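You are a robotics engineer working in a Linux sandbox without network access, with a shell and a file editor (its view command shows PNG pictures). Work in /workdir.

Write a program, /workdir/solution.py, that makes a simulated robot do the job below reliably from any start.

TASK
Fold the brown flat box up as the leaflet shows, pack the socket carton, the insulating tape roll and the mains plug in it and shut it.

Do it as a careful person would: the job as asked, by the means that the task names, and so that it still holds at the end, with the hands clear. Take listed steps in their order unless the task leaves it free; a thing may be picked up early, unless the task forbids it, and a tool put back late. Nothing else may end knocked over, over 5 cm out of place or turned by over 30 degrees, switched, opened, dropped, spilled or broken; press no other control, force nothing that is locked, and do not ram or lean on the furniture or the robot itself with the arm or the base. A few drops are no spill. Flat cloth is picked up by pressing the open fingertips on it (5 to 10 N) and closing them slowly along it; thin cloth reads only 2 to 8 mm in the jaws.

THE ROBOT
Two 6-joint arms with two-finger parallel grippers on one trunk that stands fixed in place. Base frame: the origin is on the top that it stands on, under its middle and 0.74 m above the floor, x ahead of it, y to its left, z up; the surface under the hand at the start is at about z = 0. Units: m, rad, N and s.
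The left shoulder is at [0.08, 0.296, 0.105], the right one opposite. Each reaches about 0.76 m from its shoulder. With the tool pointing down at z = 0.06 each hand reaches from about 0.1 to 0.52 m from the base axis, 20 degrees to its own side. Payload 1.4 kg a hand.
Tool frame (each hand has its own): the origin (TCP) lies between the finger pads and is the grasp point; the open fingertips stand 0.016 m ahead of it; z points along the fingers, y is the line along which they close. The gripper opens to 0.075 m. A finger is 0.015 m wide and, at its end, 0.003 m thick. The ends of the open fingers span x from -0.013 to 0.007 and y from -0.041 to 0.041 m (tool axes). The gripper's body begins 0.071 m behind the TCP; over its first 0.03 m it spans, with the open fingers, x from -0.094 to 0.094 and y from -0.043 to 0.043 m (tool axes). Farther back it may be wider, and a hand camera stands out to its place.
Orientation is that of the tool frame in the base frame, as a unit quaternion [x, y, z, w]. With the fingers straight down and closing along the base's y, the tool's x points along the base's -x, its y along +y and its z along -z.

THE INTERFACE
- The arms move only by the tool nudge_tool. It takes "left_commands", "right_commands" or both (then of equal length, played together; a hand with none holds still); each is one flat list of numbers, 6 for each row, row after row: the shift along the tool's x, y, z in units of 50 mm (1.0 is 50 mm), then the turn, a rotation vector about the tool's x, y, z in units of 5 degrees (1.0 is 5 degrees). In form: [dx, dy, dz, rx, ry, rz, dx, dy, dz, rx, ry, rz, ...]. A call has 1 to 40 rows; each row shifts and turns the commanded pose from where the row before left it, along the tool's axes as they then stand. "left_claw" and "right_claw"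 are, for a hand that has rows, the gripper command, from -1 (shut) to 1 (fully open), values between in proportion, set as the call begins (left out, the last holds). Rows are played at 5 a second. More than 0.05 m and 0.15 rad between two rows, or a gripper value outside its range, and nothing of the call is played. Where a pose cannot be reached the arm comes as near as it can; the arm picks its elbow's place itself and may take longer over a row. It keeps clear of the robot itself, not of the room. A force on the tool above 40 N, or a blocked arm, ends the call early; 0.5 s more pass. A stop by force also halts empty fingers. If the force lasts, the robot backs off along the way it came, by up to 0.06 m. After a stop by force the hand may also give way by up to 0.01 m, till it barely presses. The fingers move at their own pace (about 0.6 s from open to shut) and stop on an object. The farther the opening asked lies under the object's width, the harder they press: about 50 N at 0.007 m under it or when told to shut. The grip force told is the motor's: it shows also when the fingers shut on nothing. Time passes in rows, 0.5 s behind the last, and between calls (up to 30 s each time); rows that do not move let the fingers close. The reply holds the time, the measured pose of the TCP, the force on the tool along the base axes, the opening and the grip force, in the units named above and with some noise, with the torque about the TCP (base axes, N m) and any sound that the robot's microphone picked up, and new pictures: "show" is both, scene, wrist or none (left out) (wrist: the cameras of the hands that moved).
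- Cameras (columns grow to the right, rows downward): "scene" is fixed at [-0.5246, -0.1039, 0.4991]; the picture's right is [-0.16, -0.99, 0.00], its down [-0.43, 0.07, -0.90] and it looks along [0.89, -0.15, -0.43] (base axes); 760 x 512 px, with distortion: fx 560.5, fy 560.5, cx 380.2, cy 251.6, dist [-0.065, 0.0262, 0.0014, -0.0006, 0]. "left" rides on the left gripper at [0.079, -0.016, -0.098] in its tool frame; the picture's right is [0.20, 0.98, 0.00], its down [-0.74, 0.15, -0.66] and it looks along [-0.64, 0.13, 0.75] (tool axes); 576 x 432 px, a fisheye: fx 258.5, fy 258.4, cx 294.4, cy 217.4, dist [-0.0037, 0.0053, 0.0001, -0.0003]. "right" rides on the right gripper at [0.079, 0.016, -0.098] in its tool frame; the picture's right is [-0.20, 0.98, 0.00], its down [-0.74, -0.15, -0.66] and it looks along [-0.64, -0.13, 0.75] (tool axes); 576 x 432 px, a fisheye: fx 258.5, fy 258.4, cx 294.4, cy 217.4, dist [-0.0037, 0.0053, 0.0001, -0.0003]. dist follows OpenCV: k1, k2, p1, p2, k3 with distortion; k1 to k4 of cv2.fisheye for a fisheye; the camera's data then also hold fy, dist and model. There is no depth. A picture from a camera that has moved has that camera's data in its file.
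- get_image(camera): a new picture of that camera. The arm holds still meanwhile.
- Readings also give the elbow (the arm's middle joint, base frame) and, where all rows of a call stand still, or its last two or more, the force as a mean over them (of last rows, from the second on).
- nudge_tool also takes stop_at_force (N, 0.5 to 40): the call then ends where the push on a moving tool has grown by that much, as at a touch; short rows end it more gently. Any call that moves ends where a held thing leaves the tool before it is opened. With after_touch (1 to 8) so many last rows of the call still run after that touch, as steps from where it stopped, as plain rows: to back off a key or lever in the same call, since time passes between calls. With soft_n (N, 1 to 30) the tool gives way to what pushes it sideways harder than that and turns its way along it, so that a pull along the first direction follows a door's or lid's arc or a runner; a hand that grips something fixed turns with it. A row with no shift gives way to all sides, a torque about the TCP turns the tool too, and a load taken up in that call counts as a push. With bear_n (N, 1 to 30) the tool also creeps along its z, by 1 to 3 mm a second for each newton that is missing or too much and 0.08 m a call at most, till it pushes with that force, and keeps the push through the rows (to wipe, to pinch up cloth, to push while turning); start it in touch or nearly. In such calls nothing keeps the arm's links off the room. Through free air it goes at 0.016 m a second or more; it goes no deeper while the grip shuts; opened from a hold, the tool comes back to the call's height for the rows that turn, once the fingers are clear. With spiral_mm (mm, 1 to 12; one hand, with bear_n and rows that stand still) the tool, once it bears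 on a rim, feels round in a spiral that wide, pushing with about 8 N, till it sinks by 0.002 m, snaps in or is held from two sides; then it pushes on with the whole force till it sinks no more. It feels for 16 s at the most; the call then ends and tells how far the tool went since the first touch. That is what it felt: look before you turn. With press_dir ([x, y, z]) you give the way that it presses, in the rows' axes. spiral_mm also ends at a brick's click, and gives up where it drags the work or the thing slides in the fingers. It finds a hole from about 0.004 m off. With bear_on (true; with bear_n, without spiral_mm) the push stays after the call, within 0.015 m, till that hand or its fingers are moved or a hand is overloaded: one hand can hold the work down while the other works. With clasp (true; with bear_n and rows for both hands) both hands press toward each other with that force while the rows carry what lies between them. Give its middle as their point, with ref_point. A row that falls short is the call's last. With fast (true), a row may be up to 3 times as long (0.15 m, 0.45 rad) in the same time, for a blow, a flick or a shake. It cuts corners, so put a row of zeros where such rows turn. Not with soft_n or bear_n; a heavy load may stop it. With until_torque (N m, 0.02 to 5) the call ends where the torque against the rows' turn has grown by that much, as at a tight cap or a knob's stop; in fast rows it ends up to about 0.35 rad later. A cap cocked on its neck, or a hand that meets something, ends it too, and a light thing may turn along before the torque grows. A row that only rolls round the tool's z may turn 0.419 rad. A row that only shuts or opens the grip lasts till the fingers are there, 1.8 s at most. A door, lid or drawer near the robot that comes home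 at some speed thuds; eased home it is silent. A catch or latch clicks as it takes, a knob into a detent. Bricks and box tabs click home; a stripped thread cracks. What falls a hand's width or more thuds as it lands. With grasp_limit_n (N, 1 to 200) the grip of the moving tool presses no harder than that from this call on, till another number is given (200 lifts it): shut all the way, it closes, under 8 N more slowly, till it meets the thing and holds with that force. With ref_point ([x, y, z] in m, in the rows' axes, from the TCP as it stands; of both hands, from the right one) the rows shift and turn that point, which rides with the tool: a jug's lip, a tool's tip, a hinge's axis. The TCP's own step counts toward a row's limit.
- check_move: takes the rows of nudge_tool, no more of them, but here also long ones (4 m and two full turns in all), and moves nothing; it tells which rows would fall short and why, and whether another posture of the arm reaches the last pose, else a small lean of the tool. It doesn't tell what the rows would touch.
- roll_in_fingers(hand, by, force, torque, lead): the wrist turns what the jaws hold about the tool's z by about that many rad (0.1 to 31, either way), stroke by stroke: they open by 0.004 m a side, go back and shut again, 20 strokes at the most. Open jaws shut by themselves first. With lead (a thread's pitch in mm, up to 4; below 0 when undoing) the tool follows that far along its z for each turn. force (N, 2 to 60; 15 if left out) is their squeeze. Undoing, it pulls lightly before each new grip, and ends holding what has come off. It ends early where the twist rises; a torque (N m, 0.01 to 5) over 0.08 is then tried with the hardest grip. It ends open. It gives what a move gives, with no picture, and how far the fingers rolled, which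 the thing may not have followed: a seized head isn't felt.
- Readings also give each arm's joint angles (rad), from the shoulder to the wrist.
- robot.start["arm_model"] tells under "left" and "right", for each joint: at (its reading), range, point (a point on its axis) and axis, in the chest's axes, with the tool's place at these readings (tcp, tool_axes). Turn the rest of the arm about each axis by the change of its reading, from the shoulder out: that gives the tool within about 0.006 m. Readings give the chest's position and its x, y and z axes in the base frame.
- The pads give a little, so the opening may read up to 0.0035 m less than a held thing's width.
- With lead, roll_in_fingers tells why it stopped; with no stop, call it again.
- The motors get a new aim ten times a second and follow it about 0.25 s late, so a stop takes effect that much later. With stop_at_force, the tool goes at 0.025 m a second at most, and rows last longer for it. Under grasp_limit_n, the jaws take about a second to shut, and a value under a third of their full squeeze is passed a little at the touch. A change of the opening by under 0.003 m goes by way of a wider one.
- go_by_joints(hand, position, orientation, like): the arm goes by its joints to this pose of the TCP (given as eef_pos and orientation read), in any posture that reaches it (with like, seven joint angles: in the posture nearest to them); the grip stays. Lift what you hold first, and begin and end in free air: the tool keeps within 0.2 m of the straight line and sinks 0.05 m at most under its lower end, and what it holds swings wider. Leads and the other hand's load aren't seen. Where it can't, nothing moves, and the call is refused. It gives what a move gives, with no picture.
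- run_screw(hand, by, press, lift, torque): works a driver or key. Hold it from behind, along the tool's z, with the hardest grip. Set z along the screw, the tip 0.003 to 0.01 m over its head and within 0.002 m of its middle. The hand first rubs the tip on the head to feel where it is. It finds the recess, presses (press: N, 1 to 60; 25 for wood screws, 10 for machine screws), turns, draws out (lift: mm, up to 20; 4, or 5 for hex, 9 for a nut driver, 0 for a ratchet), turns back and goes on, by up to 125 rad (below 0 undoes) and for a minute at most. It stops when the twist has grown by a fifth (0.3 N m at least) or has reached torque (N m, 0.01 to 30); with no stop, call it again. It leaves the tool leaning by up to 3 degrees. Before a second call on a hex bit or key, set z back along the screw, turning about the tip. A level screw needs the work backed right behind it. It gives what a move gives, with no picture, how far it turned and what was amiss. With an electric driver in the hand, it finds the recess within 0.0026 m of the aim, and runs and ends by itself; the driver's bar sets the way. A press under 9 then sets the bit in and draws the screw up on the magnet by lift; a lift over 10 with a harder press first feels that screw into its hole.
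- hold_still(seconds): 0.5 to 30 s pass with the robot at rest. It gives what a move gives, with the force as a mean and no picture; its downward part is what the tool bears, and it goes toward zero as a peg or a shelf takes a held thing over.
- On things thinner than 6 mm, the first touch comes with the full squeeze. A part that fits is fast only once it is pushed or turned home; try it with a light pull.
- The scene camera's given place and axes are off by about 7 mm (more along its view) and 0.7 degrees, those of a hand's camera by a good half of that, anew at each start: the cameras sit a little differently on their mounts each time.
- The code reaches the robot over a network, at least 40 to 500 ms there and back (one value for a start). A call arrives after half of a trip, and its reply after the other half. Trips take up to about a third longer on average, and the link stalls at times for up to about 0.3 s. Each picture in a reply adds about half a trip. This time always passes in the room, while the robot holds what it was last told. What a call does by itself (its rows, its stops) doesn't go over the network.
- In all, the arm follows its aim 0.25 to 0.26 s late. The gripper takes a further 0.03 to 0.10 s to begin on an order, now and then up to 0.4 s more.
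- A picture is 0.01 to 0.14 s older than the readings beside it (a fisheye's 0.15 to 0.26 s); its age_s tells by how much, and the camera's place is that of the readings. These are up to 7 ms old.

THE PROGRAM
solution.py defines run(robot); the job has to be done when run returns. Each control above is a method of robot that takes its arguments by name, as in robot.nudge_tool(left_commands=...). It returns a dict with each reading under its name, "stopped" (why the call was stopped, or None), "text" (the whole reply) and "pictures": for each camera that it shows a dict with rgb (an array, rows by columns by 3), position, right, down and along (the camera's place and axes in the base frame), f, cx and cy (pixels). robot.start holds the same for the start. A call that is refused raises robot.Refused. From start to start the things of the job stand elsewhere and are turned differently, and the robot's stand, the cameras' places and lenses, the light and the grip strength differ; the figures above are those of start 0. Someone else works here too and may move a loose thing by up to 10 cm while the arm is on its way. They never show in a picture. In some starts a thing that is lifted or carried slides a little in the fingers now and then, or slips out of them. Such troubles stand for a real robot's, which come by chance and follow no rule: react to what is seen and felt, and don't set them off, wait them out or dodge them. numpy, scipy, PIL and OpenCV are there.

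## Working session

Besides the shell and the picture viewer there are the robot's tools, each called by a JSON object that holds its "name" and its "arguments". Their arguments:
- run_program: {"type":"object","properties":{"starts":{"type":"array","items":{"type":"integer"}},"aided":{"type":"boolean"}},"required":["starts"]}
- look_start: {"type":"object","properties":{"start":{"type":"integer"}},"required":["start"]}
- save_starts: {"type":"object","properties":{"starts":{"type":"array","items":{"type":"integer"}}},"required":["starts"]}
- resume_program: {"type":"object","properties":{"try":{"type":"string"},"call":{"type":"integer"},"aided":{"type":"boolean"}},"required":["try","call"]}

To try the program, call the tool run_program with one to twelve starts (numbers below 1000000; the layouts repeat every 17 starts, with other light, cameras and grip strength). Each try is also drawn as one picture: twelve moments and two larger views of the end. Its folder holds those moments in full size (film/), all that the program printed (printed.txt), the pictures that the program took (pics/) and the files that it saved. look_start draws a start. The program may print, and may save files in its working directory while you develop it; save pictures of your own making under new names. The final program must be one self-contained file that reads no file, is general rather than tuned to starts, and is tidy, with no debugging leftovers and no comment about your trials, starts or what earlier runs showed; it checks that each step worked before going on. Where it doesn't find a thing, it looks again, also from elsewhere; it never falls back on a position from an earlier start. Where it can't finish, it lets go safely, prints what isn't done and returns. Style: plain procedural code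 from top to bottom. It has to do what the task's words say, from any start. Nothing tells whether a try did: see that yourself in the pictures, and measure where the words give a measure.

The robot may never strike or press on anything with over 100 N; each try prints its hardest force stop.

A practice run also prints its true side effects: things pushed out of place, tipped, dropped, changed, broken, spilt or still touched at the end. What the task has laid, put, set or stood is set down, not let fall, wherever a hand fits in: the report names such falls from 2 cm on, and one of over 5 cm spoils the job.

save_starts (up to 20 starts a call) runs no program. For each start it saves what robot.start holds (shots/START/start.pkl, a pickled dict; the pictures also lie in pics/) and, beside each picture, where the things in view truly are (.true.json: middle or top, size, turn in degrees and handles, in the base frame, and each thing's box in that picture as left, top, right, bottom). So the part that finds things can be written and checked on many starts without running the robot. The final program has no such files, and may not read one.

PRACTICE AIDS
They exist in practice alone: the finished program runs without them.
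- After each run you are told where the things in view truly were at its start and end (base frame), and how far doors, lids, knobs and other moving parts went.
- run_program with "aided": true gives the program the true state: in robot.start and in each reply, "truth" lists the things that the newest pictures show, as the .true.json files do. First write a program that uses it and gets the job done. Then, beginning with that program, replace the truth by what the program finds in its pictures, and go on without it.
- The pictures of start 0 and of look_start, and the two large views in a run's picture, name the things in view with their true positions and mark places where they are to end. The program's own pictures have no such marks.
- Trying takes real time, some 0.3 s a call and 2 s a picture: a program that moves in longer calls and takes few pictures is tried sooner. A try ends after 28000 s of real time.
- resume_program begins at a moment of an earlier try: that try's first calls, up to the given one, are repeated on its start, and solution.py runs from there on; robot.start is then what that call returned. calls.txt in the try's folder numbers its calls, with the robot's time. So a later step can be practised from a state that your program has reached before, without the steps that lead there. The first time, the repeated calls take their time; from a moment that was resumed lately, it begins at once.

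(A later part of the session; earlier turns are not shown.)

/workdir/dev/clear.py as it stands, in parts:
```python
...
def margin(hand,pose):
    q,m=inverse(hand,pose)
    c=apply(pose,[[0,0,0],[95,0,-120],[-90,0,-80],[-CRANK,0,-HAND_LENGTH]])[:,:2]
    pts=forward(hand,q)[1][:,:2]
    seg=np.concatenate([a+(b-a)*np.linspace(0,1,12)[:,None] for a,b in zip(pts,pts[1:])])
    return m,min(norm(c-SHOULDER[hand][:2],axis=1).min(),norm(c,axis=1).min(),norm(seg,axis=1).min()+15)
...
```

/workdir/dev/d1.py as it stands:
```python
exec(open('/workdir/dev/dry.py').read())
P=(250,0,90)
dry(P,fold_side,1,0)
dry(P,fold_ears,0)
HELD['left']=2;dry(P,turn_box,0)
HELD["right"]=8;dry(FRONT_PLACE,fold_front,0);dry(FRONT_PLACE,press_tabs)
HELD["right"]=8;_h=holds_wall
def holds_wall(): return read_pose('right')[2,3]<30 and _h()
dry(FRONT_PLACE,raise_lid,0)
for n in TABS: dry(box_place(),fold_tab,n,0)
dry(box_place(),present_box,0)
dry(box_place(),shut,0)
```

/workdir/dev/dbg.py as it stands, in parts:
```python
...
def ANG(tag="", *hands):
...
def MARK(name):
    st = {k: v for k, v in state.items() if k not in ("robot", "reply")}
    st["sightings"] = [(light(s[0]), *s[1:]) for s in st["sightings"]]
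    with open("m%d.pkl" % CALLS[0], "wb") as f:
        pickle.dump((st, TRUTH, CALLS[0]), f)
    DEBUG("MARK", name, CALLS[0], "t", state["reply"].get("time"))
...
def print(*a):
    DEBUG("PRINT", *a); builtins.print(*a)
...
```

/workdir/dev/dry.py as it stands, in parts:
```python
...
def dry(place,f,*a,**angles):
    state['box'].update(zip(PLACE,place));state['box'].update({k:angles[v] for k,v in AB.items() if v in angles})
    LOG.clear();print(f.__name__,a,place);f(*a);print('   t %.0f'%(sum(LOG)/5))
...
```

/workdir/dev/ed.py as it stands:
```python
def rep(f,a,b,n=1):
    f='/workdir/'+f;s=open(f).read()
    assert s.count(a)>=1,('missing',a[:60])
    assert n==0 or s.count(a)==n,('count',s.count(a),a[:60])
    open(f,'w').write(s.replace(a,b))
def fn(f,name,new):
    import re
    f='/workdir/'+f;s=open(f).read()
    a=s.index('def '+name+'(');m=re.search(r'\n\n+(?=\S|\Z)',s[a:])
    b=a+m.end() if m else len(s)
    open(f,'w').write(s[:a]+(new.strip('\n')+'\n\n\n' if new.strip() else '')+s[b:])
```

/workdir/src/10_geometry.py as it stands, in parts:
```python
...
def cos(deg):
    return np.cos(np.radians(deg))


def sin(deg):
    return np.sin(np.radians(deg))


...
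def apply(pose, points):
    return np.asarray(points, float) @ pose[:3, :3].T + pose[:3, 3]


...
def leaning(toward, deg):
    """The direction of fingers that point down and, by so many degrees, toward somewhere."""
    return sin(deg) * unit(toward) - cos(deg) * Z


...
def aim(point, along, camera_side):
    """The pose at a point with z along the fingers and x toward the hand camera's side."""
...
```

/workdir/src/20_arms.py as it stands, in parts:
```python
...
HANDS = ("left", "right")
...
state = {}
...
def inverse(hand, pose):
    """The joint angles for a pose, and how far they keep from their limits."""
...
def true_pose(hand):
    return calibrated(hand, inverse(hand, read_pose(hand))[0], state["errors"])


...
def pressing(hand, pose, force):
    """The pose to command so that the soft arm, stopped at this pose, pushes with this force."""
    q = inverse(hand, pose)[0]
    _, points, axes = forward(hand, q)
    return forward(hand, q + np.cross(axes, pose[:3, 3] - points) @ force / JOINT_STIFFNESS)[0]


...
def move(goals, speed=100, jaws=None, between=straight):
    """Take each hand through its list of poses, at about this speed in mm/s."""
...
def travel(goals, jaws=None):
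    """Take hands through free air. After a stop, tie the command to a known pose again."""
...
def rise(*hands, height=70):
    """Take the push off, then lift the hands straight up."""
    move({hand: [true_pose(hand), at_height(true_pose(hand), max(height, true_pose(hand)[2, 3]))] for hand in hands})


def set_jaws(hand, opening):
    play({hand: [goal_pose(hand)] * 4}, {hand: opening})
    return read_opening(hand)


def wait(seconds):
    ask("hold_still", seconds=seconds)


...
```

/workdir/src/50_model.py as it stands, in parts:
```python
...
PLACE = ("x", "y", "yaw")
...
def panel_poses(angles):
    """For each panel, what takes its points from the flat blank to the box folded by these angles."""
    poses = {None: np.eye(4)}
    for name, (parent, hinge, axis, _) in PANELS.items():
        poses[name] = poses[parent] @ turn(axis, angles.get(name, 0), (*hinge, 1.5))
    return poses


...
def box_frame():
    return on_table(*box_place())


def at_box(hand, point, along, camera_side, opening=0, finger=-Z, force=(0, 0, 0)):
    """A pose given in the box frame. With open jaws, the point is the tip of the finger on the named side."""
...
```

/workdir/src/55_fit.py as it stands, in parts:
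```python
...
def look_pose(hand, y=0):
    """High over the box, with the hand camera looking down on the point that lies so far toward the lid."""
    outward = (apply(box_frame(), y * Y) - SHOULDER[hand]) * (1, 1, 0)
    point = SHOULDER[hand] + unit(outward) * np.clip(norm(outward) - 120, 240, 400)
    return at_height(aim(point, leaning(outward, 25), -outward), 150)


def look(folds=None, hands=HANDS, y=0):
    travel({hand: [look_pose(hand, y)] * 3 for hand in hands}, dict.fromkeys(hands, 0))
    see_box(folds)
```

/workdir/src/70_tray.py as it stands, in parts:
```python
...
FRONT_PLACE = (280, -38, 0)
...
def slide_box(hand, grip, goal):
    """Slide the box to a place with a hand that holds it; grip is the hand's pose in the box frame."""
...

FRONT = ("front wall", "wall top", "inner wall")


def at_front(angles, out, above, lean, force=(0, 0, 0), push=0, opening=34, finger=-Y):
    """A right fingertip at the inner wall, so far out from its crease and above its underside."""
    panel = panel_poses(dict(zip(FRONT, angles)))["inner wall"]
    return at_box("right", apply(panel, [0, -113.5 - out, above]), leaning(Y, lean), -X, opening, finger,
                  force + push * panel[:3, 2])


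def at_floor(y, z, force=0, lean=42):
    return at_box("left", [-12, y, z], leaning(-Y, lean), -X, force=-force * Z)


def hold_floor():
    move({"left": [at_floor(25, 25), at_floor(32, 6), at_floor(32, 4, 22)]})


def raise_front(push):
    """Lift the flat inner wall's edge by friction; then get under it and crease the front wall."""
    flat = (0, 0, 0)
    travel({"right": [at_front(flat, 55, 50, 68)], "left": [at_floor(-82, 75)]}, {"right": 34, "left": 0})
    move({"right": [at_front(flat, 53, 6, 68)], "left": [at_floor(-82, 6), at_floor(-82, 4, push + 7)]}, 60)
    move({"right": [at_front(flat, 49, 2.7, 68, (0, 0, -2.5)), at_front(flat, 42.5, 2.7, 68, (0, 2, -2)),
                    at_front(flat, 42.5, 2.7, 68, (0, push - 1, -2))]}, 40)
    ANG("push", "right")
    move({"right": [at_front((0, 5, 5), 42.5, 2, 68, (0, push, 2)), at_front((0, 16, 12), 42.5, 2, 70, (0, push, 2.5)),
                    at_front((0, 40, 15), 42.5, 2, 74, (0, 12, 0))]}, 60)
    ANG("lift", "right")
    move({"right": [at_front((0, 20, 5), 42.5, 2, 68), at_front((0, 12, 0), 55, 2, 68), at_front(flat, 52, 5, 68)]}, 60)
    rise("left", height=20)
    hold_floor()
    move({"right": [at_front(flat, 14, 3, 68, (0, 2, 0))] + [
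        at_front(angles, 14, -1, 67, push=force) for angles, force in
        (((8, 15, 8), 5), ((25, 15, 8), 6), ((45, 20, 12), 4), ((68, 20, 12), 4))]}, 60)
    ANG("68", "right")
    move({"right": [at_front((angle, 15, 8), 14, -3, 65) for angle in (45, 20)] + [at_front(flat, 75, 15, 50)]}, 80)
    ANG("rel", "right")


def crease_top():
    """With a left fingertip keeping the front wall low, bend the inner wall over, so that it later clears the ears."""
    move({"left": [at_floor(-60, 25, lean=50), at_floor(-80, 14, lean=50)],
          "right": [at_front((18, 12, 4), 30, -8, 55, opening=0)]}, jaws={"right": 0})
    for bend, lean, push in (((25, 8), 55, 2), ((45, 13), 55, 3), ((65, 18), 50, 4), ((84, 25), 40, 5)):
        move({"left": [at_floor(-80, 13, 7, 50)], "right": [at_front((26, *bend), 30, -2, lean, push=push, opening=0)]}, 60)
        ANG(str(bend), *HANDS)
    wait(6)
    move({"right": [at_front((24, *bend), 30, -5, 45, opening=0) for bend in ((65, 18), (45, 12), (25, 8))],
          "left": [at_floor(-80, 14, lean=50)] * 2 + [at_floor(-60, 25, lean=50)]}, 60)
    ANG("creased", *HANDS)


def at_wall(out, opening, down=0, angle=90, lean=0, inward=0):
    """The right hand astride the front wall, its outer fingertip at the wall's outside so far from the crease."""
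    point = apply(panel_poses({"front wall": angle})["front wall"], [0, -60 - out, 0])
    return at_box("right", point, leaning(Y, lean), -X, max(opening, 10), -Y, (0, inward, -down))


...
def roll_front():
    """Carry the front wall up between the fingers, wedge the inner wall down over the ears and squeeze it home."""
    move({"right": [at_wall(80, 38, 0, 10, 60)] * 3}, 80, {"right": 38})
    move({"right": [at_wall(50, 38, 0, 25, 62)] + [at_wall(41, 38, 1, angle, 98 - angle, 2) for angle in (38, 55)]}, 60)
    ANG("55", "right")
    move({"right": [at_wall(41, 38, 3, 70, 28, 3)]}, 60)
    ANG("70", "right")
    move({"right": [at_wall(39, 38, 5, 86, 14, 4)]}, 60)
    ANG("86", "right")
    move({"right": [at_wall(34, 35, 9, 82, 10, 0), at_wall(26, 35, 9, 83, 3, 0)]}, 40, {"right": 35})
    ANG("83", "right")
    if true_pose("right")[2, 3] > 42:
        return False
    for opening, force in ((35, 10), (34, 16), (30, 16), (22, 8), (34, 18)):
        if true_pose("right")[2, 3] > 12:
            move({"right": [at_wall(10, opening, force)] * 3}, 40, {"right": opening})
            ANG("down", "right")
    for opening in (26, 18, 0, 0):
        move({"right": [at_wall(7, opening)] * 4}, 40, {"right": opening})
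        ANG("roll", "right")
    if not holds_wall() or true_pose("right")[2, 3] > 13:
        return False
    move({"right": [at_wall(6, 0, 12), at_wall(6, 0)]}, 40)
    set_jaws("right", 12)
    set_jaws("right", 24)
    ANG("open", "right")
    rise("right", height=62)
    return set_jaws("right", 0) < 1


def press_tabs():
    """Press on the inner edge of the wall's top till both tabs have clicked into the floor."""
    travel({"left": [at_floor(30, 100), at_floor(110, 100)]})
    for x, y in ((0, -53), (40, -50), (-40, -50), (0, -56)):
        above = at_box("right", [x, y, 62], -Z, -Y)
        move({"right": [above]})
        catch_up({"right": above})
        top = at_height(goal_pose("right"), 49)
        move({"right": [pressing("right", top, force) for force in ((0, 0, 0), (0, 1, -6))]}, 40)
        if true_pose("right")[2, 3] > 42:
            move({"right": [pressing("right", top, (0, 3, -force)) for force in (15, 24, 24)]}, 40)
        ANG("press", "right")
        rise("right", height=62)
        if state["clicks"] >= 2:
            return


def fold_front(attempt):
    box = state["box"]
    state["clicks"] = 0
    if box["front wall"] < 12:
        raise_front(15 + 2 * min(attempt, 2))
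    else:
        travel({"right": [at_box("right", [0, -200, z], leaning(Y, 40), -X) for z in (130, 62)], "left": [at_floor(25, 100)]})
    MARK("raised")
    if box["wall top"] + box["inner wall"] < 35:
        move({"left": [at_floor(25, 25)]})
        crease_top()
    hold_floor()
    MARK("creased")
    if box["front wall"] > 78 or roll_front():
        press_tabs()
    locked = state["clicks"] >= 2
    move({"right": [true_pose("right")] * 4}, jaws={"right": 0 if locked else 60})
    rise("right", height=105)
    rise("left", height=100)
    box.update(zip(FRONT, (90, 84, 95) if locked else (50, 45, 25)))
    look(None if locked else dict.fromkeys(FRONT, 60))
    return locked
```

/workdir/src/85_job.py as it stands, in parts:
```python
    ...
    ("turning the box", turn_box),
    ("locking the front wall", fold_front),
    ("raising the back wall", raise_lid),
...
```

```bash
cd /workdir && ./sec 062_start6 prepare | grep -v "^calib\|^ \[" | head -40; ./sec 062_start5 fold_side | grep fit
```

```text
MARK prepare(0,) 0 t 0.0
blank [245. -20. 114.] 0.91 [250. -32. 114.]
blank [245. -20. 114.] 0.91 [250. -32. 114.]
survey 20 views lllllllrrrrrrrrrrslr
gauge [-2.   4.1  0.8]
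  item 49 socket carton [ 272. -417.   47.] 1.04 err [   7.    -9.3 -179.8]
  item 50 tape roll [297. 188. -14.] 0.64 err [-2.2  1.2 98.2]
  item 51 mains plug [169.  209.5 182. ] 1.00 err [3.1 4.5 3.2]
  item 54 mains plug [168.  205.5 179. ] 0.84 err [2.1 0.5 0.2]
carry mains plug left [167.  205.5   5.5] [-0.2  0.  -1. ] [219.3 338.6   5.5] 36
   ~ 55 mains plug [0.171, 0.202, 0.01] -> [0.237, 0.267, 0.01] 
  held 0.0
  item 60 mains plug [233. 272. 170.] 0.89 err [ 2.   1.1 -0.8]
  item 64 mains plug [233. 272. 172.] 0.83 err [2.  1.1 1.2]
carry mains plug left [232.  272.1   5.5] [-0.2  0.  -1. ] [219.3 338.6   5.5] 36
  held 34.8
   ~ 67 mains plug [0.237, 0.268, 0.01] -> [0.227, 0.336, 0.044] 
   ~ 68 mains plug [0.227, 0.336, 0.044] -> [0.227, 0.337, 0.01] 
68 put l[344 -127 6.9] F[0 1 3] o34.8 |   
  item 72 mains plug [220.5 337.  140. ] 0.92 err [ 0.4 -3.8  0.2]
   ! 75 [('right hand out of reach, approached as far as the arm can', 'row 20 (row 20: the arm would meet the other arm; short by 0.022 m and 0.087 rad)')]
  item 78 tape roll [299. 187.  15.] 0.67 err [ -0.2   0.2 127.2]
   ! 79 [('right hand out of reach, approached as far as the arm can', 'row 2 (row 2: the arm would meet the other arm; short by 0.025 m and 0.105 rad)')]
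  item 83 tape roll [298. 190.  72.] 0.62 err [  -1.2    3.2 -175.8]
carry tape roll right [298.1 190.4   7.9] [ 0.2  0.5 -0.8] [ 220.3 -337.7    7.9] 57
   ! 84 [('right hand out of reach, approached as far as the arm can', 'row 3 (row 3: the arm would meet the other arm; short by 0.011 m and 0.087 rad)')]
  held 0.0
  item 89 tape roll [300. 190.  16.] 0.63 err [  0.8   3.2 128.2]
   ! 94 [('right hand out of reach, approached as far as the arm can', 'row 15 (row 15: the arm would meet the other arm; short by 0.004 m and 0.0 rad)')]
   refused it found no way there; nothing moved
  item 96 tape roll [298.  190.5  43. ] 0.62 err [ -1.2   3.7 155.2]
  item 101 tape roll [293.  189.5  52. ] 0.70 err [ -6.2   2.7 164.2]
  item 104 tape roll [297.5 191.    9. ] 0.59 err [ -1.7   4.2 121.2]
   ! 106 [('right hand out of reach, approached as far as the arm can', 'row 20 (row 20: the arm would meet the other arm; short by 0.01 m and 0.052 rad)')]
   refused it found no way there; nothing moved
  item 108 tape roll [294.5 188.  -16. ] 0.63 err [-4.7  1.2 96.2]
carry tape roll right [295.2 188.1   6.8] [ 0.4  0.  -0.9] [ 219.4 -338.5    6.8] 57
   ! 109 [('right hand out of reach, approached as far as the arm can', 'row 1 (row 1: the arm would meet the other arm; short by 0.013 m and 0.052 rad)')]
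  held 0.1
  item 114 tape roll [295.  188.5  -8. ] 0.64 err [ -4.2   1.7 104.2]
160 fit [255.3  -0.1  91. ] err [ 0.5 -0.   0.3] Rs=90(82)
175 fit [255.5  -0.8  91. ] err [ 1.7 -0.7  0.3] Ls=67(82)
190 fit [255.3  -0.8  91. ] err [1.5 0.3 0.3] Ls=67(82)
202 fit [256.   -0.8  91.3] err [2.2 0.3 0.5] Ls=67(82)
217 fit [255.8  -1.2  91.3] err [ 2.  -0.1  0.5] Ls=67(82)
229 fit [255.2  -0.9  91.3] err [ 1.4 -0.8  0.5] Ls=67(82)
```

```bash
cd /workdir && for s in 4 6 7; do echo == $s; ./sec 062_start$s 'fold_front.0' 150 | grep -v MARK; done
```

```text
== 4
399 push r[-3 -146 19.4] F[-1 -10 3] o34.2 | Rs=82  
400 lift r[-3 -121 64.9] F[0 -0 0] o34.3 | wt=11  
404 68 r[1 -73 78.7] F[5 -5 -1] o33.9 | Rf=84 fw=65 wt=20 iw=4  
405 rel r[-2 -177 27.1] F[4 -4 -3] o34.1 | Rf=83 fw=23 wt=11 iw=2  
408 (25, 8) l[-12 -79 11.2] F[1 1 11] o0.1 r[-2 -125 49.8] F[-4 -0 -3] o0.1 | wt=25 iw=8 off [2. 3. 0.] 
409 (45, 13) l[-12 -78 11.9] F[0 3 9] o0.1 r[-2 -113 56.7] F[-5 -2 -2] o0.1 | fw=26 wt=36 iw=13 off [2. 3. 0.] 
410 (65, 18) l[-12 -78 12.7] F[-0 3 9] o0.1 r[-1 -101 52.5] F[-1 -7 0] o0.1 | fw=28 wt=49 off [2. 3. 0.] 
411 (84, 25) l[-12 -78 12.6] F[-0 2 8] o0.1 r[-1 -84 48.1] F[-3 -3 0] o0.1 | wt=83 off [2. 3. 0.] 
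413 creased l[-11 -63 23.2] F[2 -3 -1] o0.1 r[1 -129 47.8] F[3 -1 1] o0.1 | wt=48 iw=3  
416 55 r[-2 -72 46.0] F[2 -3 -0] o37.8 | Rs=81 Rf=84 fw=67 wt=68 iw=5  
417 70 r[-2 -60 47.5] F[-6 -5 -0] o37.8 | Lf=95 Rf=94 fw=82  
418 86 r[-3 -51 47.4] F[-6 -11 4] o37.8 | Ls=83 Rs=83 Lf=108 Rf=106 fw=92 wt=66 iw=9  
419 83 r[-2 -51 37.5] F[1 -2 16] o34.8 | Ls=92 Rs=92 Lf=104 Rf=103 wt=89 iw=14  
420 down r[-2 -51 36.7] F[2 -5 23] o34.5 | iw=18  
421 down r[-3 -53 32.5] F[1 -4 26] o34.5 | Lf=102 Rf=102 wt=87 iw=22  
422 down r[-3 -51 32.6] F[2 -4 26] o30.3 | iw=27  
423 down r[-1 -49 33.9] F[2 -1 21] o24.6 | Lf=99 Rf=99 wt=84 iw=36  
424 down r[-4 -50 -0.3] F[-1 -0 12] o33.8 | Lf=91 Rf=91 fw=90 wt=98 iw=53  
   ! 425 [('stopped', 'stopped in row 7 (right hand): the held thing left the tool; the commanded pose is now the measured one'), ('stopped in row 7 (
425 roll r[-4 -51 5.7] F[-0 -1 0] o26.8 | Ls=88 Rs=88 Lf=89 fw=88 wt=82 iw=74 off [3. 1. 0.] 
   ! 426 [('stopped', 'stopped in row 4 (right hand): the held thing left the tool; the commanded pose is now the measured one'), ('stopped in row 4 (
426 roll r[-3 -52 6.3] F[-1 -0 -0] o18.1 | wt=78 iw=90 off [4. 2. 0.] 
427 roll r[-1 -57 6.6] F[-0 2 -1] o8.6 | fw=90 wt=72 iw=109 off [6. 3. 0.] 
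428 roll r[-1 -57 6.6] F[2 1 -0] o8.6 |  off [6. 3. 0.] 
431 open r[-1 -58 5.6] F[1 1 1] o24.3 |  off [6. 1. 0.] 
439 press r[-3 -52 46.4] F[1 -1 19] o0.0 |  off [6. 1. 0.] 
443 press r[34 -47 44.3] F[1 -2 18] o0.0 | iw=107 off [6. 1. 0.] 
447 press r[-43 -50 46.4] F[1 -1 18] o0.0 |  off [6. 1. 0.] 
451 press r[-4 -54 46.3] F[1 0 18] o0.0 |  off [6. 1. 0.] 
461 fit [286.3 -37.1   0.2] err [-1.5 -1.7 -0.5] fw=92(90) wt=67(70) iw=79(107)
== 6
569 push r[-3 -147 18.3] F[-3 -6 3] o34.2 | Rs=82  
570 lift r[-2 -125 62.4] F[2 -9 -3] o34.2 | wt=45 iw=17  
574 68 r[2 -74 80.5] F[5 -4 -2] o34.3 | fw=59 wt=32 iw=8  
575 rel r[-1 -179 26.9] F[1 2 -2] o34.0 | fw=20 wt=17 iw=3  
578 (25, 8) l[-13 -79 8.1] F[0 0 8] o0.0 r[-1 -126 49.4] F[2 -3 -2] o0.0 | wt=31 iw=8  
579 (45, 13) l[-14 -79 8.9] F[0 3 8] o0.0 r[-0 -113 56.4] F[0 -3 -2] o0.0 | fw=24 wt=42 iw=12  
580 (65, 18) l[-14 -79 9.4] F[-0 2 9] o0.0 r[-1 -99 55.7] F[2 -5 1] o0.0 | wt=58 iw=14  
581 (84, 25) l[-14 -79 9.4] F[-0 2 6] o0.0 r[-1 -82 50.0] F[-4 -2 1] o0.0 | wt=86  
583 creased l[-13 -63 23.2] F[3 -3 0] o0.0 r[2 -131 45.9] F[-2 2 1] o0.0 | fw=25 wt=50 iw=5  
586 55 r[-0 -73 45.1] F[3 -4 2] o37.6 | fw=61 wt=75 iw=7  
587 70 r[-1 -61 47.3] F[-3 -3 2] o37.6 | Lf=96 Rf=90 fw=74  
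588 86 r[-2 -46 45.7] F[-5 -7 2] o37.8 | Ls=83 Rs=85 Lf=116 Rf=109 fw=92 wt=72  
589 83 r[-1 -47 39.3] F[3 -2 17] o34.8 | Ls=92 Rs=90 Lf=110 Rf=101 fw=89 wt=89 iw=12  
590 down r[-1 -47 38.7] F[2 -5 24] o34.6 | iw=14  
591 down r[-3 -49 34.5] F[2 -4 28] o34.5 | wt=86 iw=16  
592 down r[-3 -47 34.1] F[3 -2 27] o31.0 | Lf=108  
593 down r[-1 -47 37.9] F[2 -2 24] o27.3 | Rs=88 Rf=93 wt=82 iw=25  
594 down r[-3 -48 31.7] F[-0 -4 28] o33.8 | Lf=105 wt=80 iw=30  
595 roll r[-1 -46 35.6] F[-2 -4 15] o27.9 | Lf=102 wt=78 iw=38  
   ! 596 [('stopped', 'stopped in row 4 (right hand): the held thing left the tool; the commanded pose is now the measured one'), ('stopped in row 4 (
596 roll r[-2 -51 25.2] F[1 0 3] o31.6 | Ls=89 Lf=89 Rf=89 fw=87 wt=85 iw=50 off [ 1. -3.  0.] 
597 roll r[-0 -52 24.4] F[1 -0 12] o15.5 | fw=89 wt=91 iw=70 off [1. 4. 0.] 
598 roll r[-0 -52 24.4] F[2 1 12] o15.4 |  off [1. 4. 0.] 
609 fit [283.4 -34.5   0.5] err [-0.5 -1.7 -0.3] fw=53(51) wt=65(54) iw=28(37)
== 7
220 push r[-3 -147 20.8] F[1 -11 1] o34.5 | Rs=82  
221 lift r[-1 -120 68.8] F[-2 4 1] o34.3 | wt=7  
225 68 r[-1 -72 78.4] F[3 -4 0] o33.8 | fw=68 wt=14 iw=3  
226 rel r[-2 -177 27.6] F[-2 4 -0] o34.0 | fw=23 wt=8 iw=0  
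229 (25, 8) l[-11 -78 12.3] F[1 2 10] o0.0 r[-3 -125 50.8] F[1 -3 -2] o0.1 | fw=27 wt=20 iw=7  
230 (45, 13) l[-11 -78 13.9] F[-1 4 10] o0.0 r[-1 -112 57.3] F[1 -7 -1] o0.1 | fw=33 wt=28 iw=11  
231 (65, 18) l[-11 -77 14.7] F[1 5 10] o0.0 r[-1 -104 47.5] F[4 -10 -1] o0.1 | fw=36 wt=29  
232 (84, 25) l[-11 -77 14.7] F[0 5 10] o0.0 r[-2 -101 34.9] F[5 -10 1] o0.1 | wt=27 iw=7  
234 creased l[-12 -60 23.9] F[3 -3 -1] o0.0 r[-1 -131 46.1] F[6 -3 0] o0.1 | fw=32 wt=12 iw=2  
237 55 r[-1 -73 45.3] F[-1 -4 -0] o38.2 | Lf=94 Rf=94 fw=91 wt=17  
238 70 r[-2 -68 48.4] F[-0 -6 5] o37.9 | Ls=76 Rs=80 Lf=124 Rf=137 fw=96 wt=26 iw=6  
239 86 r[-2 -59 49.1] F[-3 -10 4] o37.3 | Ls=69 Rs=70 Lf=150 Rf=152 fw=105 wt=33 iw=8  
240 83 r[-2 -53 38.2] F[-0 -4 12] o34.3 | Ls=64 Rs=64 Lf=165 Rf=165 fw=109 wt=84 iw=5  
241 down r[-1 -43 14.1] F[-1 -1 9] o35.1 | Lf=171 Rf=171 fw=107 wt=116 iw=8  
   ! 242 [('stopped', 'stopped in row 3 (right hand): the held thing left the tool; the commanded pose is now the measured one'), ('stopped in row 3 (
242 down r[-3 -41 17.9] F[4 3 3] o42.3 | Lf=162 Rf=162 fw=85 wt=124 iw=6 off [ 1.  4. -1.] 
   ! 243 [('stopped', 'stopped in row 2 (right hand): the held thing left the tool; the commanded pose is now the measured one'), ('stopped in row 2 (
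243 down r[-3 -42 17.8] F[-6 -2 -0] o30.6 | Lf=164 Rf=164 wt=132 off [-0.  9.  0.] 
244 down r[-2 -48 12.3] F[-1 -0 8] o24.7 | fw=88 wt=140 off [-1.  4.  0.] 
245 down r[-3 -53 1.1] F[1 -1 12] o34.1 | fw=85 wt=138 off [-1. -4.  0.] 
246 roll r[-1 -51 6.4] F[1 0 2] o27.8 | wt=143 iw=9 bw=2  tilt 2
247 roll r[-0 -50 13.7] F[0 -2 6] o23.9 | Lf=160 Rf=160 fw=78 iw=14 bw=7  tilt 7
248 roll r[-0 -51 13.3] F[0 0 5] o23.9 |   tilt 6
249 roll r[-0 -51 13.4] F[0 -0 5] o23.8 | wt=141 iw=16  tilt 6
260 fit [283.  -37.8   1.1] err [-1.3 -2.1 -0.7] fw=63(60) wt=88(84) iw=-2(4)
```

```bash
cd /workdir && ./sec 062_start4 'fold_front.[123]' 130 | grep -v "MARK [rc]"; ./sec 062_start6 'fold_front.[123]' 130 | grep -v "MARK [rc]"; echo; ./lg 059 | head -24 | cut -c1-130; grep -n "^def " dev/steps.py dev/plans*.py | cut -c1-90 | tr '\n' ' '
```

```text
MARK fold_front(1,) 461 t 830.4
467 press r[-3 -51 45.8] F[2 0 20] o0.0 | iw=105 off [1. 9. 0.] 
471 press r[36 -47 45.9] F[2 -2 21] o0.0 |  off [1. 9. 0.] 
475 press r[-42 -49 46.2] F[2 -0 19] o0.0 |  off [1. 9. 0.] 
479 press r[-4 -54 45.8] F[-1 -3 18] o0.0 |  off [1. 9. 0.] 
487 fit [286.6 -30.4   0.7] err [-1.1 -1.9  0. ] fw=93(89) wt=71(71) iw=71(104)
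MARK fold_front(2,) 487 t 873.9
493 press r[-2 -46 43.9] F[3 1 18] o0.1 | Ls=90 Rs=90 fw=56 wt=55 iw=67 off [-0.  8. -0.] 
497 press r[37 -42 43.8] F[1 -1 19] o0.1 | wt=53 iw=69 off [-0.  8. -0.] 
501 press r[-42 -45 44.2] F[1 -1 16] o0.1 |  off [-0.  9. -0.] 
505 press r[-3 -51 43.9] F[-0 -1 18] o0.1 | fw=54 wt=56 iw=67 off [-0.  9. -0.] 
513 fit [285.9 -24.2   0.6] err [-0.7 -2.7 -0.1] fw=53(51) wt=63(53) iw=48(61)
MARK fold_front(3,) 513 t 917.5
517 55 r[-1 -71 43.1] F[-1 -0 -2] o38.1 | Ls=84 Rs=85 Lf=87 Rf=84 fw=52 wt=53 iw=61 off [1. 3. 0.] 
518 70 r[-2 -61 42.7] F[4 -0 -1] o38.0 | Lf=90 Rf=86 fw=63 wt=51 iw=60 off [1. 3. 0.] 
519 86 r[-2 -48 41.0] F[-4 -6 -0] o38.0 | Ls=86 Lf=107 Rf=100 fw=80 wt=49 off [1. 3. 0.] 
520 83 r[-2 -51 14.0] F[-1 -1 0] o35.2 | Ls=89 Rs=89 Lf=89 Rf=89 fw=86 wt=66 iw=83 off [1. 3. 0.] 
521 down r[-2 -51 0.7] F[-0 -2 4] o34.9 | wt=71 off [1. 3. 0.] 
   ! 522 [('stopped', 'stopped in row 5 (right hand): the held thing left the tool; the commanded pose is now the measured one'), 
522 roll r[-1 -49 2.1] F[0 0 0] o26.6 | iw=87  
523 roll r[-1 -53 5.2] F[-4 -3 0] o21.4 | fw=88 iw=92  
524 roll r[-1 -58 5.2] F[2 1 -0] o8.4 | iw=109  
525 roll r[-1 -58 5.2] F[1 2 -0] o8.4 | fw=90  
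528 open r[-0 -59 4.7] F[-0 -0 0] o24.4 | wt=74 iw=105  
   ! 536 [('heard', 'click, click')]
536 press r[-3 -53 45.0] F[4 -1 18] o0.0 | wt=84 iw=94  
546 fit [286.2 -25.7   0.8] err [-0.5 -1.2  0.1] 
MARK fold_front(1,) 609 t 1191.8
613 55 r[-2 -69 45.7] F[3 -3 -0] o37.9 | Ls=82 Rs=82 Lf=86 Rf=83 fw=60 wt=56 iw=38  
614 70 r[-2 -57 45.9] F[-5 -3 -2] o37.9 | Rf=87 fw=70 wt=60  
615 86 r[-3 -44 43.3] F[-4 -7 1] o38.3 | Ls=84 Rs=84 Lf=105 Rf=104 fw=87 wt=58  
616 83 r[-2 -46 16.1] F[-5 -4 -0] o35.1 | Ls=89 Rs=89 Lf=89 Rf=89 wt=80 iw=61  
617 down r[-2 -45 1.0] F[-0 -2 4] o35.1 | wt=83  
   ! 618 [('stopped', 'stopped in row 5 (right hand): the held thing left the tool; the commanded pose is now the measured one'), 
618 roll r[-2 -49 1.4] F[-0 -0 0] o26.1 | fw=88 wt=90 iw=68  
   ! 619 [('stopped', 'stopped in row 4 (right hand): the held thing left the tool; the commanded pose is now the measured one'), 
619 roll r[-0 -52 5.5] F[1 1 1] o21.6 | wt=78 iw=85  
620 roll r[-2 -59 5.3] F[-3 -1 -2] o8.3 | fw=90 wt=72 iw=108  
621 roll r[-2 -59 5.4] F[1 1 -1] o8.3 |   
624 open r[-2 -59 5.0] F[1 1 0] o24.2 | wt=74 iw=104  
   ! 632 [('heard', 'click, click')]
632 press r[-3 -53 45.6] F[1 -1 17] o0.2 | wt=85 iw=94  
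642 fit [282.3 -35.3  -0.3] err [-1.7 -0.5 -0.1] 

== 059_start0
MARK fold_front() 200 t 433.2
203 push r[-4 -145 18.9] F[0 -10 1] o34.2 | Ls=79 Rs=82 Lf=84 Rf=85 Lb=90 Rb=92  
204 lift r[-3 -118 66.9] F[-2 2 -0] o33.9 | wt=12 iw=2  
208 68 r[0 -71 80.0] F[1 -1 -2] o33.9 | fw=66 wt=20 iw=6  
209 rel r[-3 -176 30.2] F[5 -2 -2] o33.9 | fw=22 wt=11 iw=3  
MARK raised 209 t 457.2
212 (25, 8) l[-11 -80 10.7] F[-0 2 8] o0.0 r[-2 -123 50.1] F[0 -3 -3] o0.0 | fw=25 wt=25 iw=9  
213 (45, 13) l[-11 -79 12.0] F[-0 3 8] o0.0 r[-1 -111 57.6] F[-1 -5 -1] o0.0 | fw=30 wt=34 iw=13  
214 (65, 18) l[-11 -79 12.5] F[-1 6 6] o0.0 r[-1 -96 57.3] F[-1 -5 2] o0.0 | wt=53 iw=15  
215 (84, 25) l[-11 -79 12.2] F[-0 3 6] o0.0 r[-2 -81 51.7] F[-1 -4 0] o0.0 | wt=82  
217 creased l[-11 -63 24.0] F[3 -4 -1] o0.0 r[-1 -128 49.1] F[-0 1 1] o0.0 | fw=28 wt=47 iw=5  
MARK creased 218 t 477.2
220 55 r[-1 -71 47.9] F[0 -3 -1] o37.8 | fw=67 wt=67 iw=7  
221 70 r[-1 -59 49.0] F[-4 -5 -2] o37.8 | Lf=95 Rf=92 fw=81  
222 86 r[-2 -48 48.5] F[-3 -8 3] o37.7 | Ls=83 Rs=83 Lf=107 Rf=104 fw=92 wt=65 iw=11  
223 83 r[-2 -49 30.9] F[-2 -3 7] o34.9 | Ls=92 Rs=92 Lf=95 Rf=95 wt=98 iw=19  
224 down r[-6 -46 5.3] F[0 0 3] o34.9 | Lf=92 Rf=92 iw=45  
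   ! 225 [('stopped', 'stopped in row 5 (right hand): the held thing left the tool; the commanded pose is now the measured one'), 
225 roll r[-5 -50 4.6] F[-2 -2 0] o27.3 | Lf=90 Rf=90 fw=88 iw=59  
   ! 226 [('stopped', 'stopped in row 3 (right hand): the held thing left the tool; the commanded pose is now the measured one'), 
226 roll r[-3 -52 6.7] F[5 3 1] o21.5 | Ls=89 Rs=88 wt=78 iw=86 off [ 4.  1. -0.] 
227 roll r[-1 -56 7.1] F[4 4 -0] o8.2 | wt=72 iw=109 off [ 5.  3. -0.] 
228 roll r[-1 -57 7.1] F[0 0 -1] o8.2 |  off [ 5.  3. -0.] 
dev/steps.py:1:def side(hand, s, lean, hold, pushes): dev/steps.py:24:def ear(hand, s, e, top): dev/steps.py:37:def slide(hand, s, place): dev/steps.py:52:def ftip(r, lift, angles, lean, force=(0, 0, 0), push=0, opening=34, finge dev/steps.py:56:def front(): dev/steps.py:72:def front2(): dev/steps.py:85:def place_of(frame): dev/steps.py:88:def back(): dev/steps.py:109:def fgrip(z, tilt=0, f=0): dev/steps.py:114:def shove(place): dev/steps.py:118:def lidparts(): dev/steps.py:146:def lidtip(bw, lid, lean, lift=0, r=100, push=0, opening=0, x=25): dev/steps.py:150:def steer(goals, offsets, times, tag, gain=0.8): dev/steps.py:158:def flapflat(top): dev/steps.py:171:def shut1(): dev/steps.py:186:def corner(lid, push=0, block=0): dev/steps.py:190:def tuck(lid, flap, lift=-2, push=0, r=25): dev/steps.py:194:def shut2(): 
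```

```bash
cd /workdir/dev && cp ../src/70_tray.py src_old/70_tray_062.py && python3 - <<'E'
from ed import *
f='src/70_tray.py'
fn(f,'at_front','''
def at_edge(bend, out, above, force=(0, 0, 0), opening=34):
    """The lower right fingertip so far out from the wall top's crease and above the card's underside."""
    point = apply(panel_poses({"wall top": bend})["inner wall"], [-8, -106.5 - out, above])
    return at_box("right", point, leaning(Y, 68), -X, opening, -Y, force)


def at_inner(angles, force=(0, 0, 0), back=0):
    """The right hand pinching the inner wall from its free edge."""
    panel = box_frame() @ panel_poses(dict(zip(FRONT, angles)))["inner wall"]
    return pressing("right", panel @ aim([-8, -133 - back, 1.5], Y, -X), box_frame()[:3, :3] @ force)
''')
fn(f,'hold_floor','''
def hold_floor(y, force=22, lean=42):
    move({"left": [at_floor(y, 25, 0, lean), at_floor(y, 6, 0, lean), at_floor(y, 4, force, lean)]})
''')
fn(f,'raise_front','''
def pinch_inner(push):
    """Lift the flat inner wall's edge by friction, get a finger under it and pinch it."""
    travel({"right": [at_edge(0, 62, 50)], "left": [at_floor(-82, 75, 0, 52)]}, {"right": 34, "left": 0})
    hold_floor(-82, push + 7, 52)
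    move({"right": [at_edge(0, 60, 6)]})
    if hook() < 15:
        move({"right": [at_edge(0, 56, 2.7, (0, 0, -2.5)), at_edge(0, 49.5, 2.7, (0, 2, -2)),
                        at_edge(0, 49.5, 2.7, (0, push - 1, -2))]}, 40)
        ANG("push", *HANDS)
        move({"right": [at_edge(bend, 49.5, 2, force) for bend, force in
                        ((9, (0, push, 2)), (26, (0, push, 2.5)), (50, (0, 10, 0)))]}, 60)
        ANG("lift", "right")
        move({"right": [at_edge(24, 49.5, 2), at_edge(12, 62, 2)]}, 60)
    move({"right": [at_edge(0, 62, 16, opening=48), at_edge(0, 58, 4, opening=48), at_edge(0, 32, 3, (0, 2, 0), 48),
                    at_edge(25, 28, -2, opening=48)]}, 60, {"right": 48})
    ANG("under", "right")
    move({"right": [at_inner((0, 34, 8))] * 3}, 60, {"right": 20})
    return set_jaws("right", 0) > 0.9
''')
fn(f,'crease_top','''
def crease_hook():
    """Bend the pinched inner wall over, first on one of its two creases and then on the other, so that it stays a hook."""
    ANG("pinch", "right")
    move({"right": [at_inner((0, 50, 12), (0, 4, 1)), at_inner((0, 66, 12), (0, 4, -2))]}, 60)
    ANG("78", *HANDS)
    move({"left": [at_floor(-82, 6, 0, 52), at_floor(-65, 25, 0, 52), at_floor(0, 40)]})
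    hold_floor(135)
    for angles, force, seconds in (((0, 95, 13), (0, 7, -5), 0.5), ((0, 132, 13), (0, 7, -8), 20),
                                   ((0, 85, 62), (0, -8, -8), 10)):
        move({"right": [at_inner(angles, force)]}, 60)
        wait(seconds)
        ANG(str(angles), "right")
    move({"right": [at_inner((20, 82, 40)), at_inner((46, 76, 28))]}, 60)
    ANG("46", "right")
    set_jaws("right", 24)
    move({"right": [at_inner((30, 76, 30), back=40), at_inner((30, 60, 0), back=55), at_wall(110, 38, 0, 40, 40)]})
    ANG("creased", *HANDS)
''')
fn(f,'fold_front','''
def fold_front(attempt):
    box = state["box"]
    state["clicks"] = 0
    if hook() > 60:
        travel({"right": [at_box("right", [0, -200, z], leaning(Y, 40), -X) for z in (130, 62)], "left": [at_floor(25, 100)]})
    elif pinch_inner(15 + 2 * min(attempt, 2)):
        MARK("pinched")
        crease_hook()
        box.update(zip(FRONT, (20, 76, 30)))
    if hook() > 60:
        rise("left", height=25)
        hold_floor(32)
        MARK("creased")
        if box["front wall"] > 78 or roll_front():
            press_tabs()
        box.update(zip(FRONT, (60, 70, 50)))
    locked = state["clicks"] >= 2
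    move({"right": [true_pose("right")] * 4}, jaws={"right": 0 if locked else 60})
    rise("right", height=105)
    rise("left", height=100)
    if locked:
        box.update(zip(FRONT, (90, 84, 95)))
    look(None if locked else dict.fromkeys(FRONT, 60))
    return locked
''')
rep(f,'''def at_edge(''','''def hook():
    return state["box"]["wall top"] + state["box"]["inner wall"]


def at_edge(''')
rep(f,'''    for x, y in ((0, -53), (40, -50), (-40, -50), (0, -56)):
''','''    for x, y in ((0, -53), (40, -50), (-40, -50), (0, -56)):
        if state["clicks"] >= 2:
            return
''')
rep(f,'''        rise("right", height=62)
        if state["clicks"] >= 2:
            return
''','''        rise("right", height=62)
''')
E
cd /workdir; python3 dev/d1.py | sed -n '/fold_front/,/raise_lid/p'
```

```text
fold_front (0,) (280, -38, 0)
   hold_floor:136/pinch_inner:142/fold_front:240 llow=-45@9 of 10
   crease_hook:164/fold_front:242 llow=-33@0 gap=19@5 of 12
   crease_hook:168/fold_front:242 rJ=-22j4@5 of 6
   crease_hook:168/fold_front:242 rJ=-28j4@3 of 4
   crease_hook:171/fold_front:242 rJ=-52j4@4 of 5
   set_jaws:180/crease_hook:173/fold_front:242 rJ=-52j4@0 of 4
   crease_hook:174/fold_front:242 rJ=-48j4@0 of 16
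   t 68
press_tabs () (280, -38, 0)
   t 18
raise_lid (0,) (280, -38, 0)
```

```bash
cd /workdir && cat dev/clear.py | head -30; cat > dev/d3.py <<'E'
exec(open('/workdir/dev/dry.py').read())
for place in ((280,-38,0),(280,-38,15),(280,-80,15),(290,-110,22),(290,-140,15),(290,-140,28),(290,-170,10),(280,-60,30)):
    state['box'].update(zip(PLACE,place))
    out=[]
    for tilt in (0,10,20,30):
        m=[]
        for a in ((0,34,8),(0,132,13),(46,76,24)):
            P=box_frame()@panel_poses(dict(zip(FRONT,a)))['inner wall']@aim([-8,-133,1.5],Y*cos(tilt)+X*sin(tilt),-X)
            m.append(inverse('right',P)[1]*100)
        out.append('%d:%s'%(tilt,np.array(m)))
    print(place,*out,'edge',np.array(margin('right',at_edge(0,62,6)))*(100,1),'left',np.array(margin('left',at_floor(-82,4,22,52)))*(100,1))
E
python3 dev/d3.py
```

```text
exec(open('/workdir/dev/lib.py').read())
s=open('/workdir/dev/dbg.py').read()
exec(s[s.index('from scipy.spatial import ConvexHull'):s.rindex('def CHECK')])
import functools
@functools.lru_cache(None)
def eqs(hand,o): return [ConvexHull(p).equations for p in pieces(hand,o)]
@functools.lru_cache(None)
def cl(hand,o): return cloud(pieces(hand,o))
def dist(hand,pose,o,P):
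    Q=apply(inv(pose),P)
    return min((Q@e[:,:3].T+e[:,3]).max(1).min() for e in eqs(hand,o))
PTS={}
for n,(_,_,_,c) in PANELS.items():
    c=np.array(c,np.float32);g=np.mgrid[c[:,0].min():c[:,0].max():6,c[:,1].min():c[:,1].max():6].reshape(2,-1).T
    g=g[[cv2.pointPolygonTest(c,(float(x),float(y)),False)>=0 for x,y in g]]
    g=np.r_[g,edge_points(c,3)[0],c];PTS[n]=np.c_[g,np.full(len(g),1.5)]
def boxpts(frame,angles,skip=()):
    P=panel_poses(angles);return np.concatenate([apply(frame@P[n],PTS[n]) for n in PANELS if n not in skip])
TRAY={n:90 for n in PANELS if n not in("floor","back wall","lid","flap","left wing","right wing")}
def margin(hand,pose):
    q,m=inverse(hand,pose)
    c=apply(pose,[[0,0,0],[95,0,-120],[-90,0,-80],[-CRANK,0,-HAND_LENGTH]])[:,:2]
    pts=forward(hand,q)[1][:,:2]
    seg=np.concatenate([a+(b-a)*np.linspace(0,1,12)[:,None] for a,b in zip(pts,pts[1:])])
    return m,min(norm(c-SHOULDER[hand][:2],axis=1).min(),norm(c,axis=1).min(),norm(seg,axis=1).min()+15)
def armpts(hand,pose,o=0):
    q=inverse(hand,pose)[0];pts=forward(hand,q)[1]
    seg=np.concatenate([a+(b-a)*np.linspace(0,1,10)[:,None] for a,b in zip(pts[2:4],pts[3:5])])
    return apply(pose,cl(hand,o)[::3]),seg
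def armgap(L,R,oL=0,oR=0):
(280, -38, 0) 0:[ 70. -28. -44.] 10:[ 54. -18. -34.] 20:[ 35.  -7. -23.] 30:[ 17.   4. -12.] edge [ 43. 118.] left [ 87. 157.]
(280, -38, 15) 0:[ 54. -15. -31.] 10:[ 68.   1. -15.] 20:[67. 19.  1.] 30:[47. 39. 20.] edge [ 10. 193.] left [ 76. 154.]
(280, -80, 15) 0:[ 41.  -0. -16.] 10:[63. 16. -1.] 20:[65. 34. 16.] 30:[55. 52. 35.] edge [ -4. 204.] left [ 81. 163.]
(290, -110, 22) 0:[19. 20.  3.] 10:[38. 41. 23.] 20:[60. 55. 45.] 30:[58. 48. 47.] edge [-28. 258.] left [ 70. 187.]
(290, -140, 15) 0:[22. 20.  3.] 10:[40. 38. 20.] 20:[59. 56. 39.] 30:[58. 49. 48.] edge [-23. 240.] left [ 77. 197.]
(290, -140, 28) 0:[ 3. 41. 24.] 10:[19. 58. 47.] 20:[37. 53. 52.] 30:[58. 51. 49.] edge [-48. 297.] left [ 60. 207.]
(290, -170, 10) 0:[21. 23.  6.] 10:[37. 41. 22.] 20:[54. 56. 40.] 30:[59. 49. 48.] edge [-22. 236.] left [ 81. 211.]
(280, -60, 30) 0:[18. 14. -2.] 10:[41. 37. 20.] 20:[65. 54. 45.] 30:[59. 49. 47.] edge [-31. 272.] left [ 64. 164.]
```

```bash
cd /workdir/dev && python3 - <<'E'
from ed import *
f='src/70_tray.py'
fn(f,'at_inner','''
def at_inner(angles, force=(0, 0, 0), back=0):
    """The right hand pinching the inner wall from its free edge."""
    panel = box_frame() @ panel_poses(dict(zip(FRONT, angles)))["inner wall"]
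    return pressing("right", panel @ aim([-6, -133 - back, 1.5], Y + 0.2 * X, -X), box_frame()[:3, :3] @ force)
''')
fn(f,'pinch_inner','''
def get_under_edge(push):
    """Lift the flat inner wall's edge by friction, so that it stays a little up, and slip a finger under it."""
    move({"right": [at_edge(0, 60, 6)]})
    move({"right": [at_edge(0, 56, 2.7, (0, 0, -2.5)), at_edge(0, 49.5, 2.7, (0, 2, -2)),
                    at_edge(0, 49.5, 2.7, (0, push - 1, -2))]}, 40)
    ANG("push", *HANDS)
    move({"right": [at_edge(bend, 49.5, 2, force) for bend, force in
                    ((9, (0, push, 2)), (26, (0, push, 2.5)), (50, (0, 10, 0)))]}, 60)
    ANG("lift", "right")
    move({"right": [at_edge(24, 49.5, 2), at_edge(12, 62, 2), at_edge(0, 59, 5), at_edge(0, 30, 3, (0, 2, 0)),
                    at_edge(25, 28, -2)]}, 60)
    ANG("under", "right")
''')
fn(f,'crease_hook','''
def crease_front(attempt):
    """Pinch the inner wall and bend it over, on each of its two creases in turn, so that it stays a hook."""
    travel({"right": [at_edge(0, 62, 70)], "left": [at_floor(-82, 75, 0, 52)]}, {"right": 34, "left": 0})
    hold_floor(-82, 22 + attempt, 52)
    start = (0, max(hook() - 8, 34), 8)
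    if hook() < 25:
        get_under_edge(15 + attempt)
    else:
        move({"right": [at_inner(start, back=40)]})
    move({"right": [at_inner(start)] * 3}, 60, {"right": 24})
    if set_jaws("right", 0) > 0.9:
        ANG("pinch", "right")
        move({"right": [at_inner((0, 50, 12), (0, 4, 1)), at_inner((0, 68, 12), (0, 4, -2))]}, 60)
        ANG("80", *HANDS)
        move({"right": [at_inner((0, 64, 12))]})
        move({"left": [at_floor(-82, 6, 0, 52), at_floor(-65, 25, 0, 52), at_floor(0, 70)]})
        slide_box("right", inv(box_frame()) @ at_inner((0, 64, 12)), ROLL_PLACE)
        ANG("slid", "right")
        move({"left": [at_floor(150, 70)]})
        hold_floor(150)
        for angles, force, seconds in (((0, 95, 13), (0, 7, -5), 0.5), ((0, 132, 13), (0, 7, -8), 20),
                                       ((0, 85, 62), (0, -8, -8), 10)):
            move({"right": [at_inner(angles, force)]}, 60)
            wait(seconds)
            ANG(str(angles), "right")
        move({"right": [at_inner((20, 82, 40)), at_inner((46, 76, 24))]}, 60)
        ANG("46", "right")
        start = (30, 76, 30)
        state["box"].update(zip(FRONT, start))
    set_jaws("right", 24)
    move({"right": [at_inner(start, back=50)]})
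    ANG("creased", *HANDS)
    rise(*HANDS, height=100)
    look(dict.fromkeys(FRONT, 50))
    return hook() > 75
''')
fn(f,'fold_front','''
def lock_front(attempt):
    """Roll the front wall over the ears and press it home. Two clicks tell that its tabs are in."""
    state["clicks"] = 0
    travel({"right": [at_box("right", [0, -170, z], leaning(Y, 30), -X) for z in (120, 62)], "left": [at_floor(32, 100)]},
           {"right": 42, "left": 0})
    hold_floor(32)
    if state["box"]["front wall"] > 78 or roll_front():
        press_tabs()
    locked = state["clicks"] >= 2
    move({"right": [true_pose("right")] * 4}, jaws={"right": 0 if locked else 60})
    rise("right", height=105)
    rise("left", height=100)
    state["box"].update(zip(FRONT, (90, 84, 95) if locked else (60, 70, 50)))
    look(None if locked else dict.fromkeys(FRONT, 60))
    return locked
''')
rep(f,'''    move({"right": [at_wall(80, 38, 0, 10, 60)] * 3}, 80, {"right": 38})
    move({"right": [at_wall(50, 38, 0, 25, 62)] + [at_wall(41, 38, 1, angle, 98 - angle, 2) for angle in (38, 55)]}, 60)
''','''    move({"right": [at_wall(75, 42, 0, 8, 48), at_wall(50, 42, 0, 10, 48), at_wall(42, 42, 0, 22, 48)]}, 60)
    ANG("22", "right")
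    move({"right": [at_wall(41, 38, 1, angle, lean, 2) for angle, lean in ((38, 48), (55, 40))]}, 60, {"right": 38})
''')
rep(f,'FRONT = ("front wall", "wall top", "inner wall")','FRONT = ("front wall", "wall top", "inner wall")\nROLL_PLACE = (290, -125, 16)')
rep('src/85_job.py','''    ("locking the front wall", fold_front),''','''    ("creasing the front wall", crease_front),
    ("locking the front wall", lock_front),''')
rep('dev/d1.py','dry(FRONT_PLACE,fold_front,0);dry(FRONT_PLACE,press_tabs)','dry(FRONT_PLACE,crease_front,0);dry(ROLL_PLACE,lock_front,0);dry(ROLL_PLACE,press_tabs)')
rep('dev/d1.py','dry(FRONT_PLACE,raise_lid,0)','dry(ROLL_PLACE,raise_lid,0)')
E
cd /workdir; python3 dev/d1.py | sed -n '/^crease_front/,/^raise_lid/p'
```

```text
crease_front (0,) (280, -38, 0)
   hold_floor:137/crease_front:157 llow=-45@9 of 10
   crease_front:169 llow=-33@0 gap=28@5 of 12
   rise:176/crease_front:186 rJ=7j4@9 of 10
   look:106/crease_front:187 rJ=9j4@0 gap=21@11 of 14
   t 42
lock_front (0,) (290, -125, 16)
   lock_front:252 gap=29@0 rJ=-4j4@11 of 14
   look:106/lock_front:262 gap=21@11 of 14
   t 36
press_tabs () (290, -125, 16)
   press_tabs:234 gap=-1@2 of 15
   t 19
raise_lid (0,) (290, -125, 16)
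```

```bash
cd /workdir/dev && python3 - <<'E'
from ed import *
f='src/70_tray.py'
rep(f,'move({"right": [at_inner(start, back=50)]})','move({"right": [at_inner(start, back=45), at_inner((20, 70, 0), back=65)]})')
rep(f,'[0, -170, z], leaning(Y, 30), -X) for z in (120, 62)]','[0, -160, z], leaning(X + Y, 25), -X) for z in (120, 50)]')
rep('src/55_fit.py','norm(outward) - 120, 240, 400','norm(outward) - 130, 240, 400')
E
cd /workdir; python3 dev/d1.py | sed -n '/^crease_front/,/^raise_lid/p'; ./mk dev/e3.py runs/062_start7/m217.pkl
```

```text
crease_front (0,) (280, -38, 0)
   hold_floor:137/crease_front:157 llow=-45@9 of 10
   crease_front:169 llow=-33@0 gap=28@5 of 12
   t 44
lock_front (0,) (290, -125, 16)
   t 36
press_tabs () (290, -125, 16)
   press_tabs:234 gap=5@3 of 15
   t 19
raise_lid (0,) (290, -125, 16)
```

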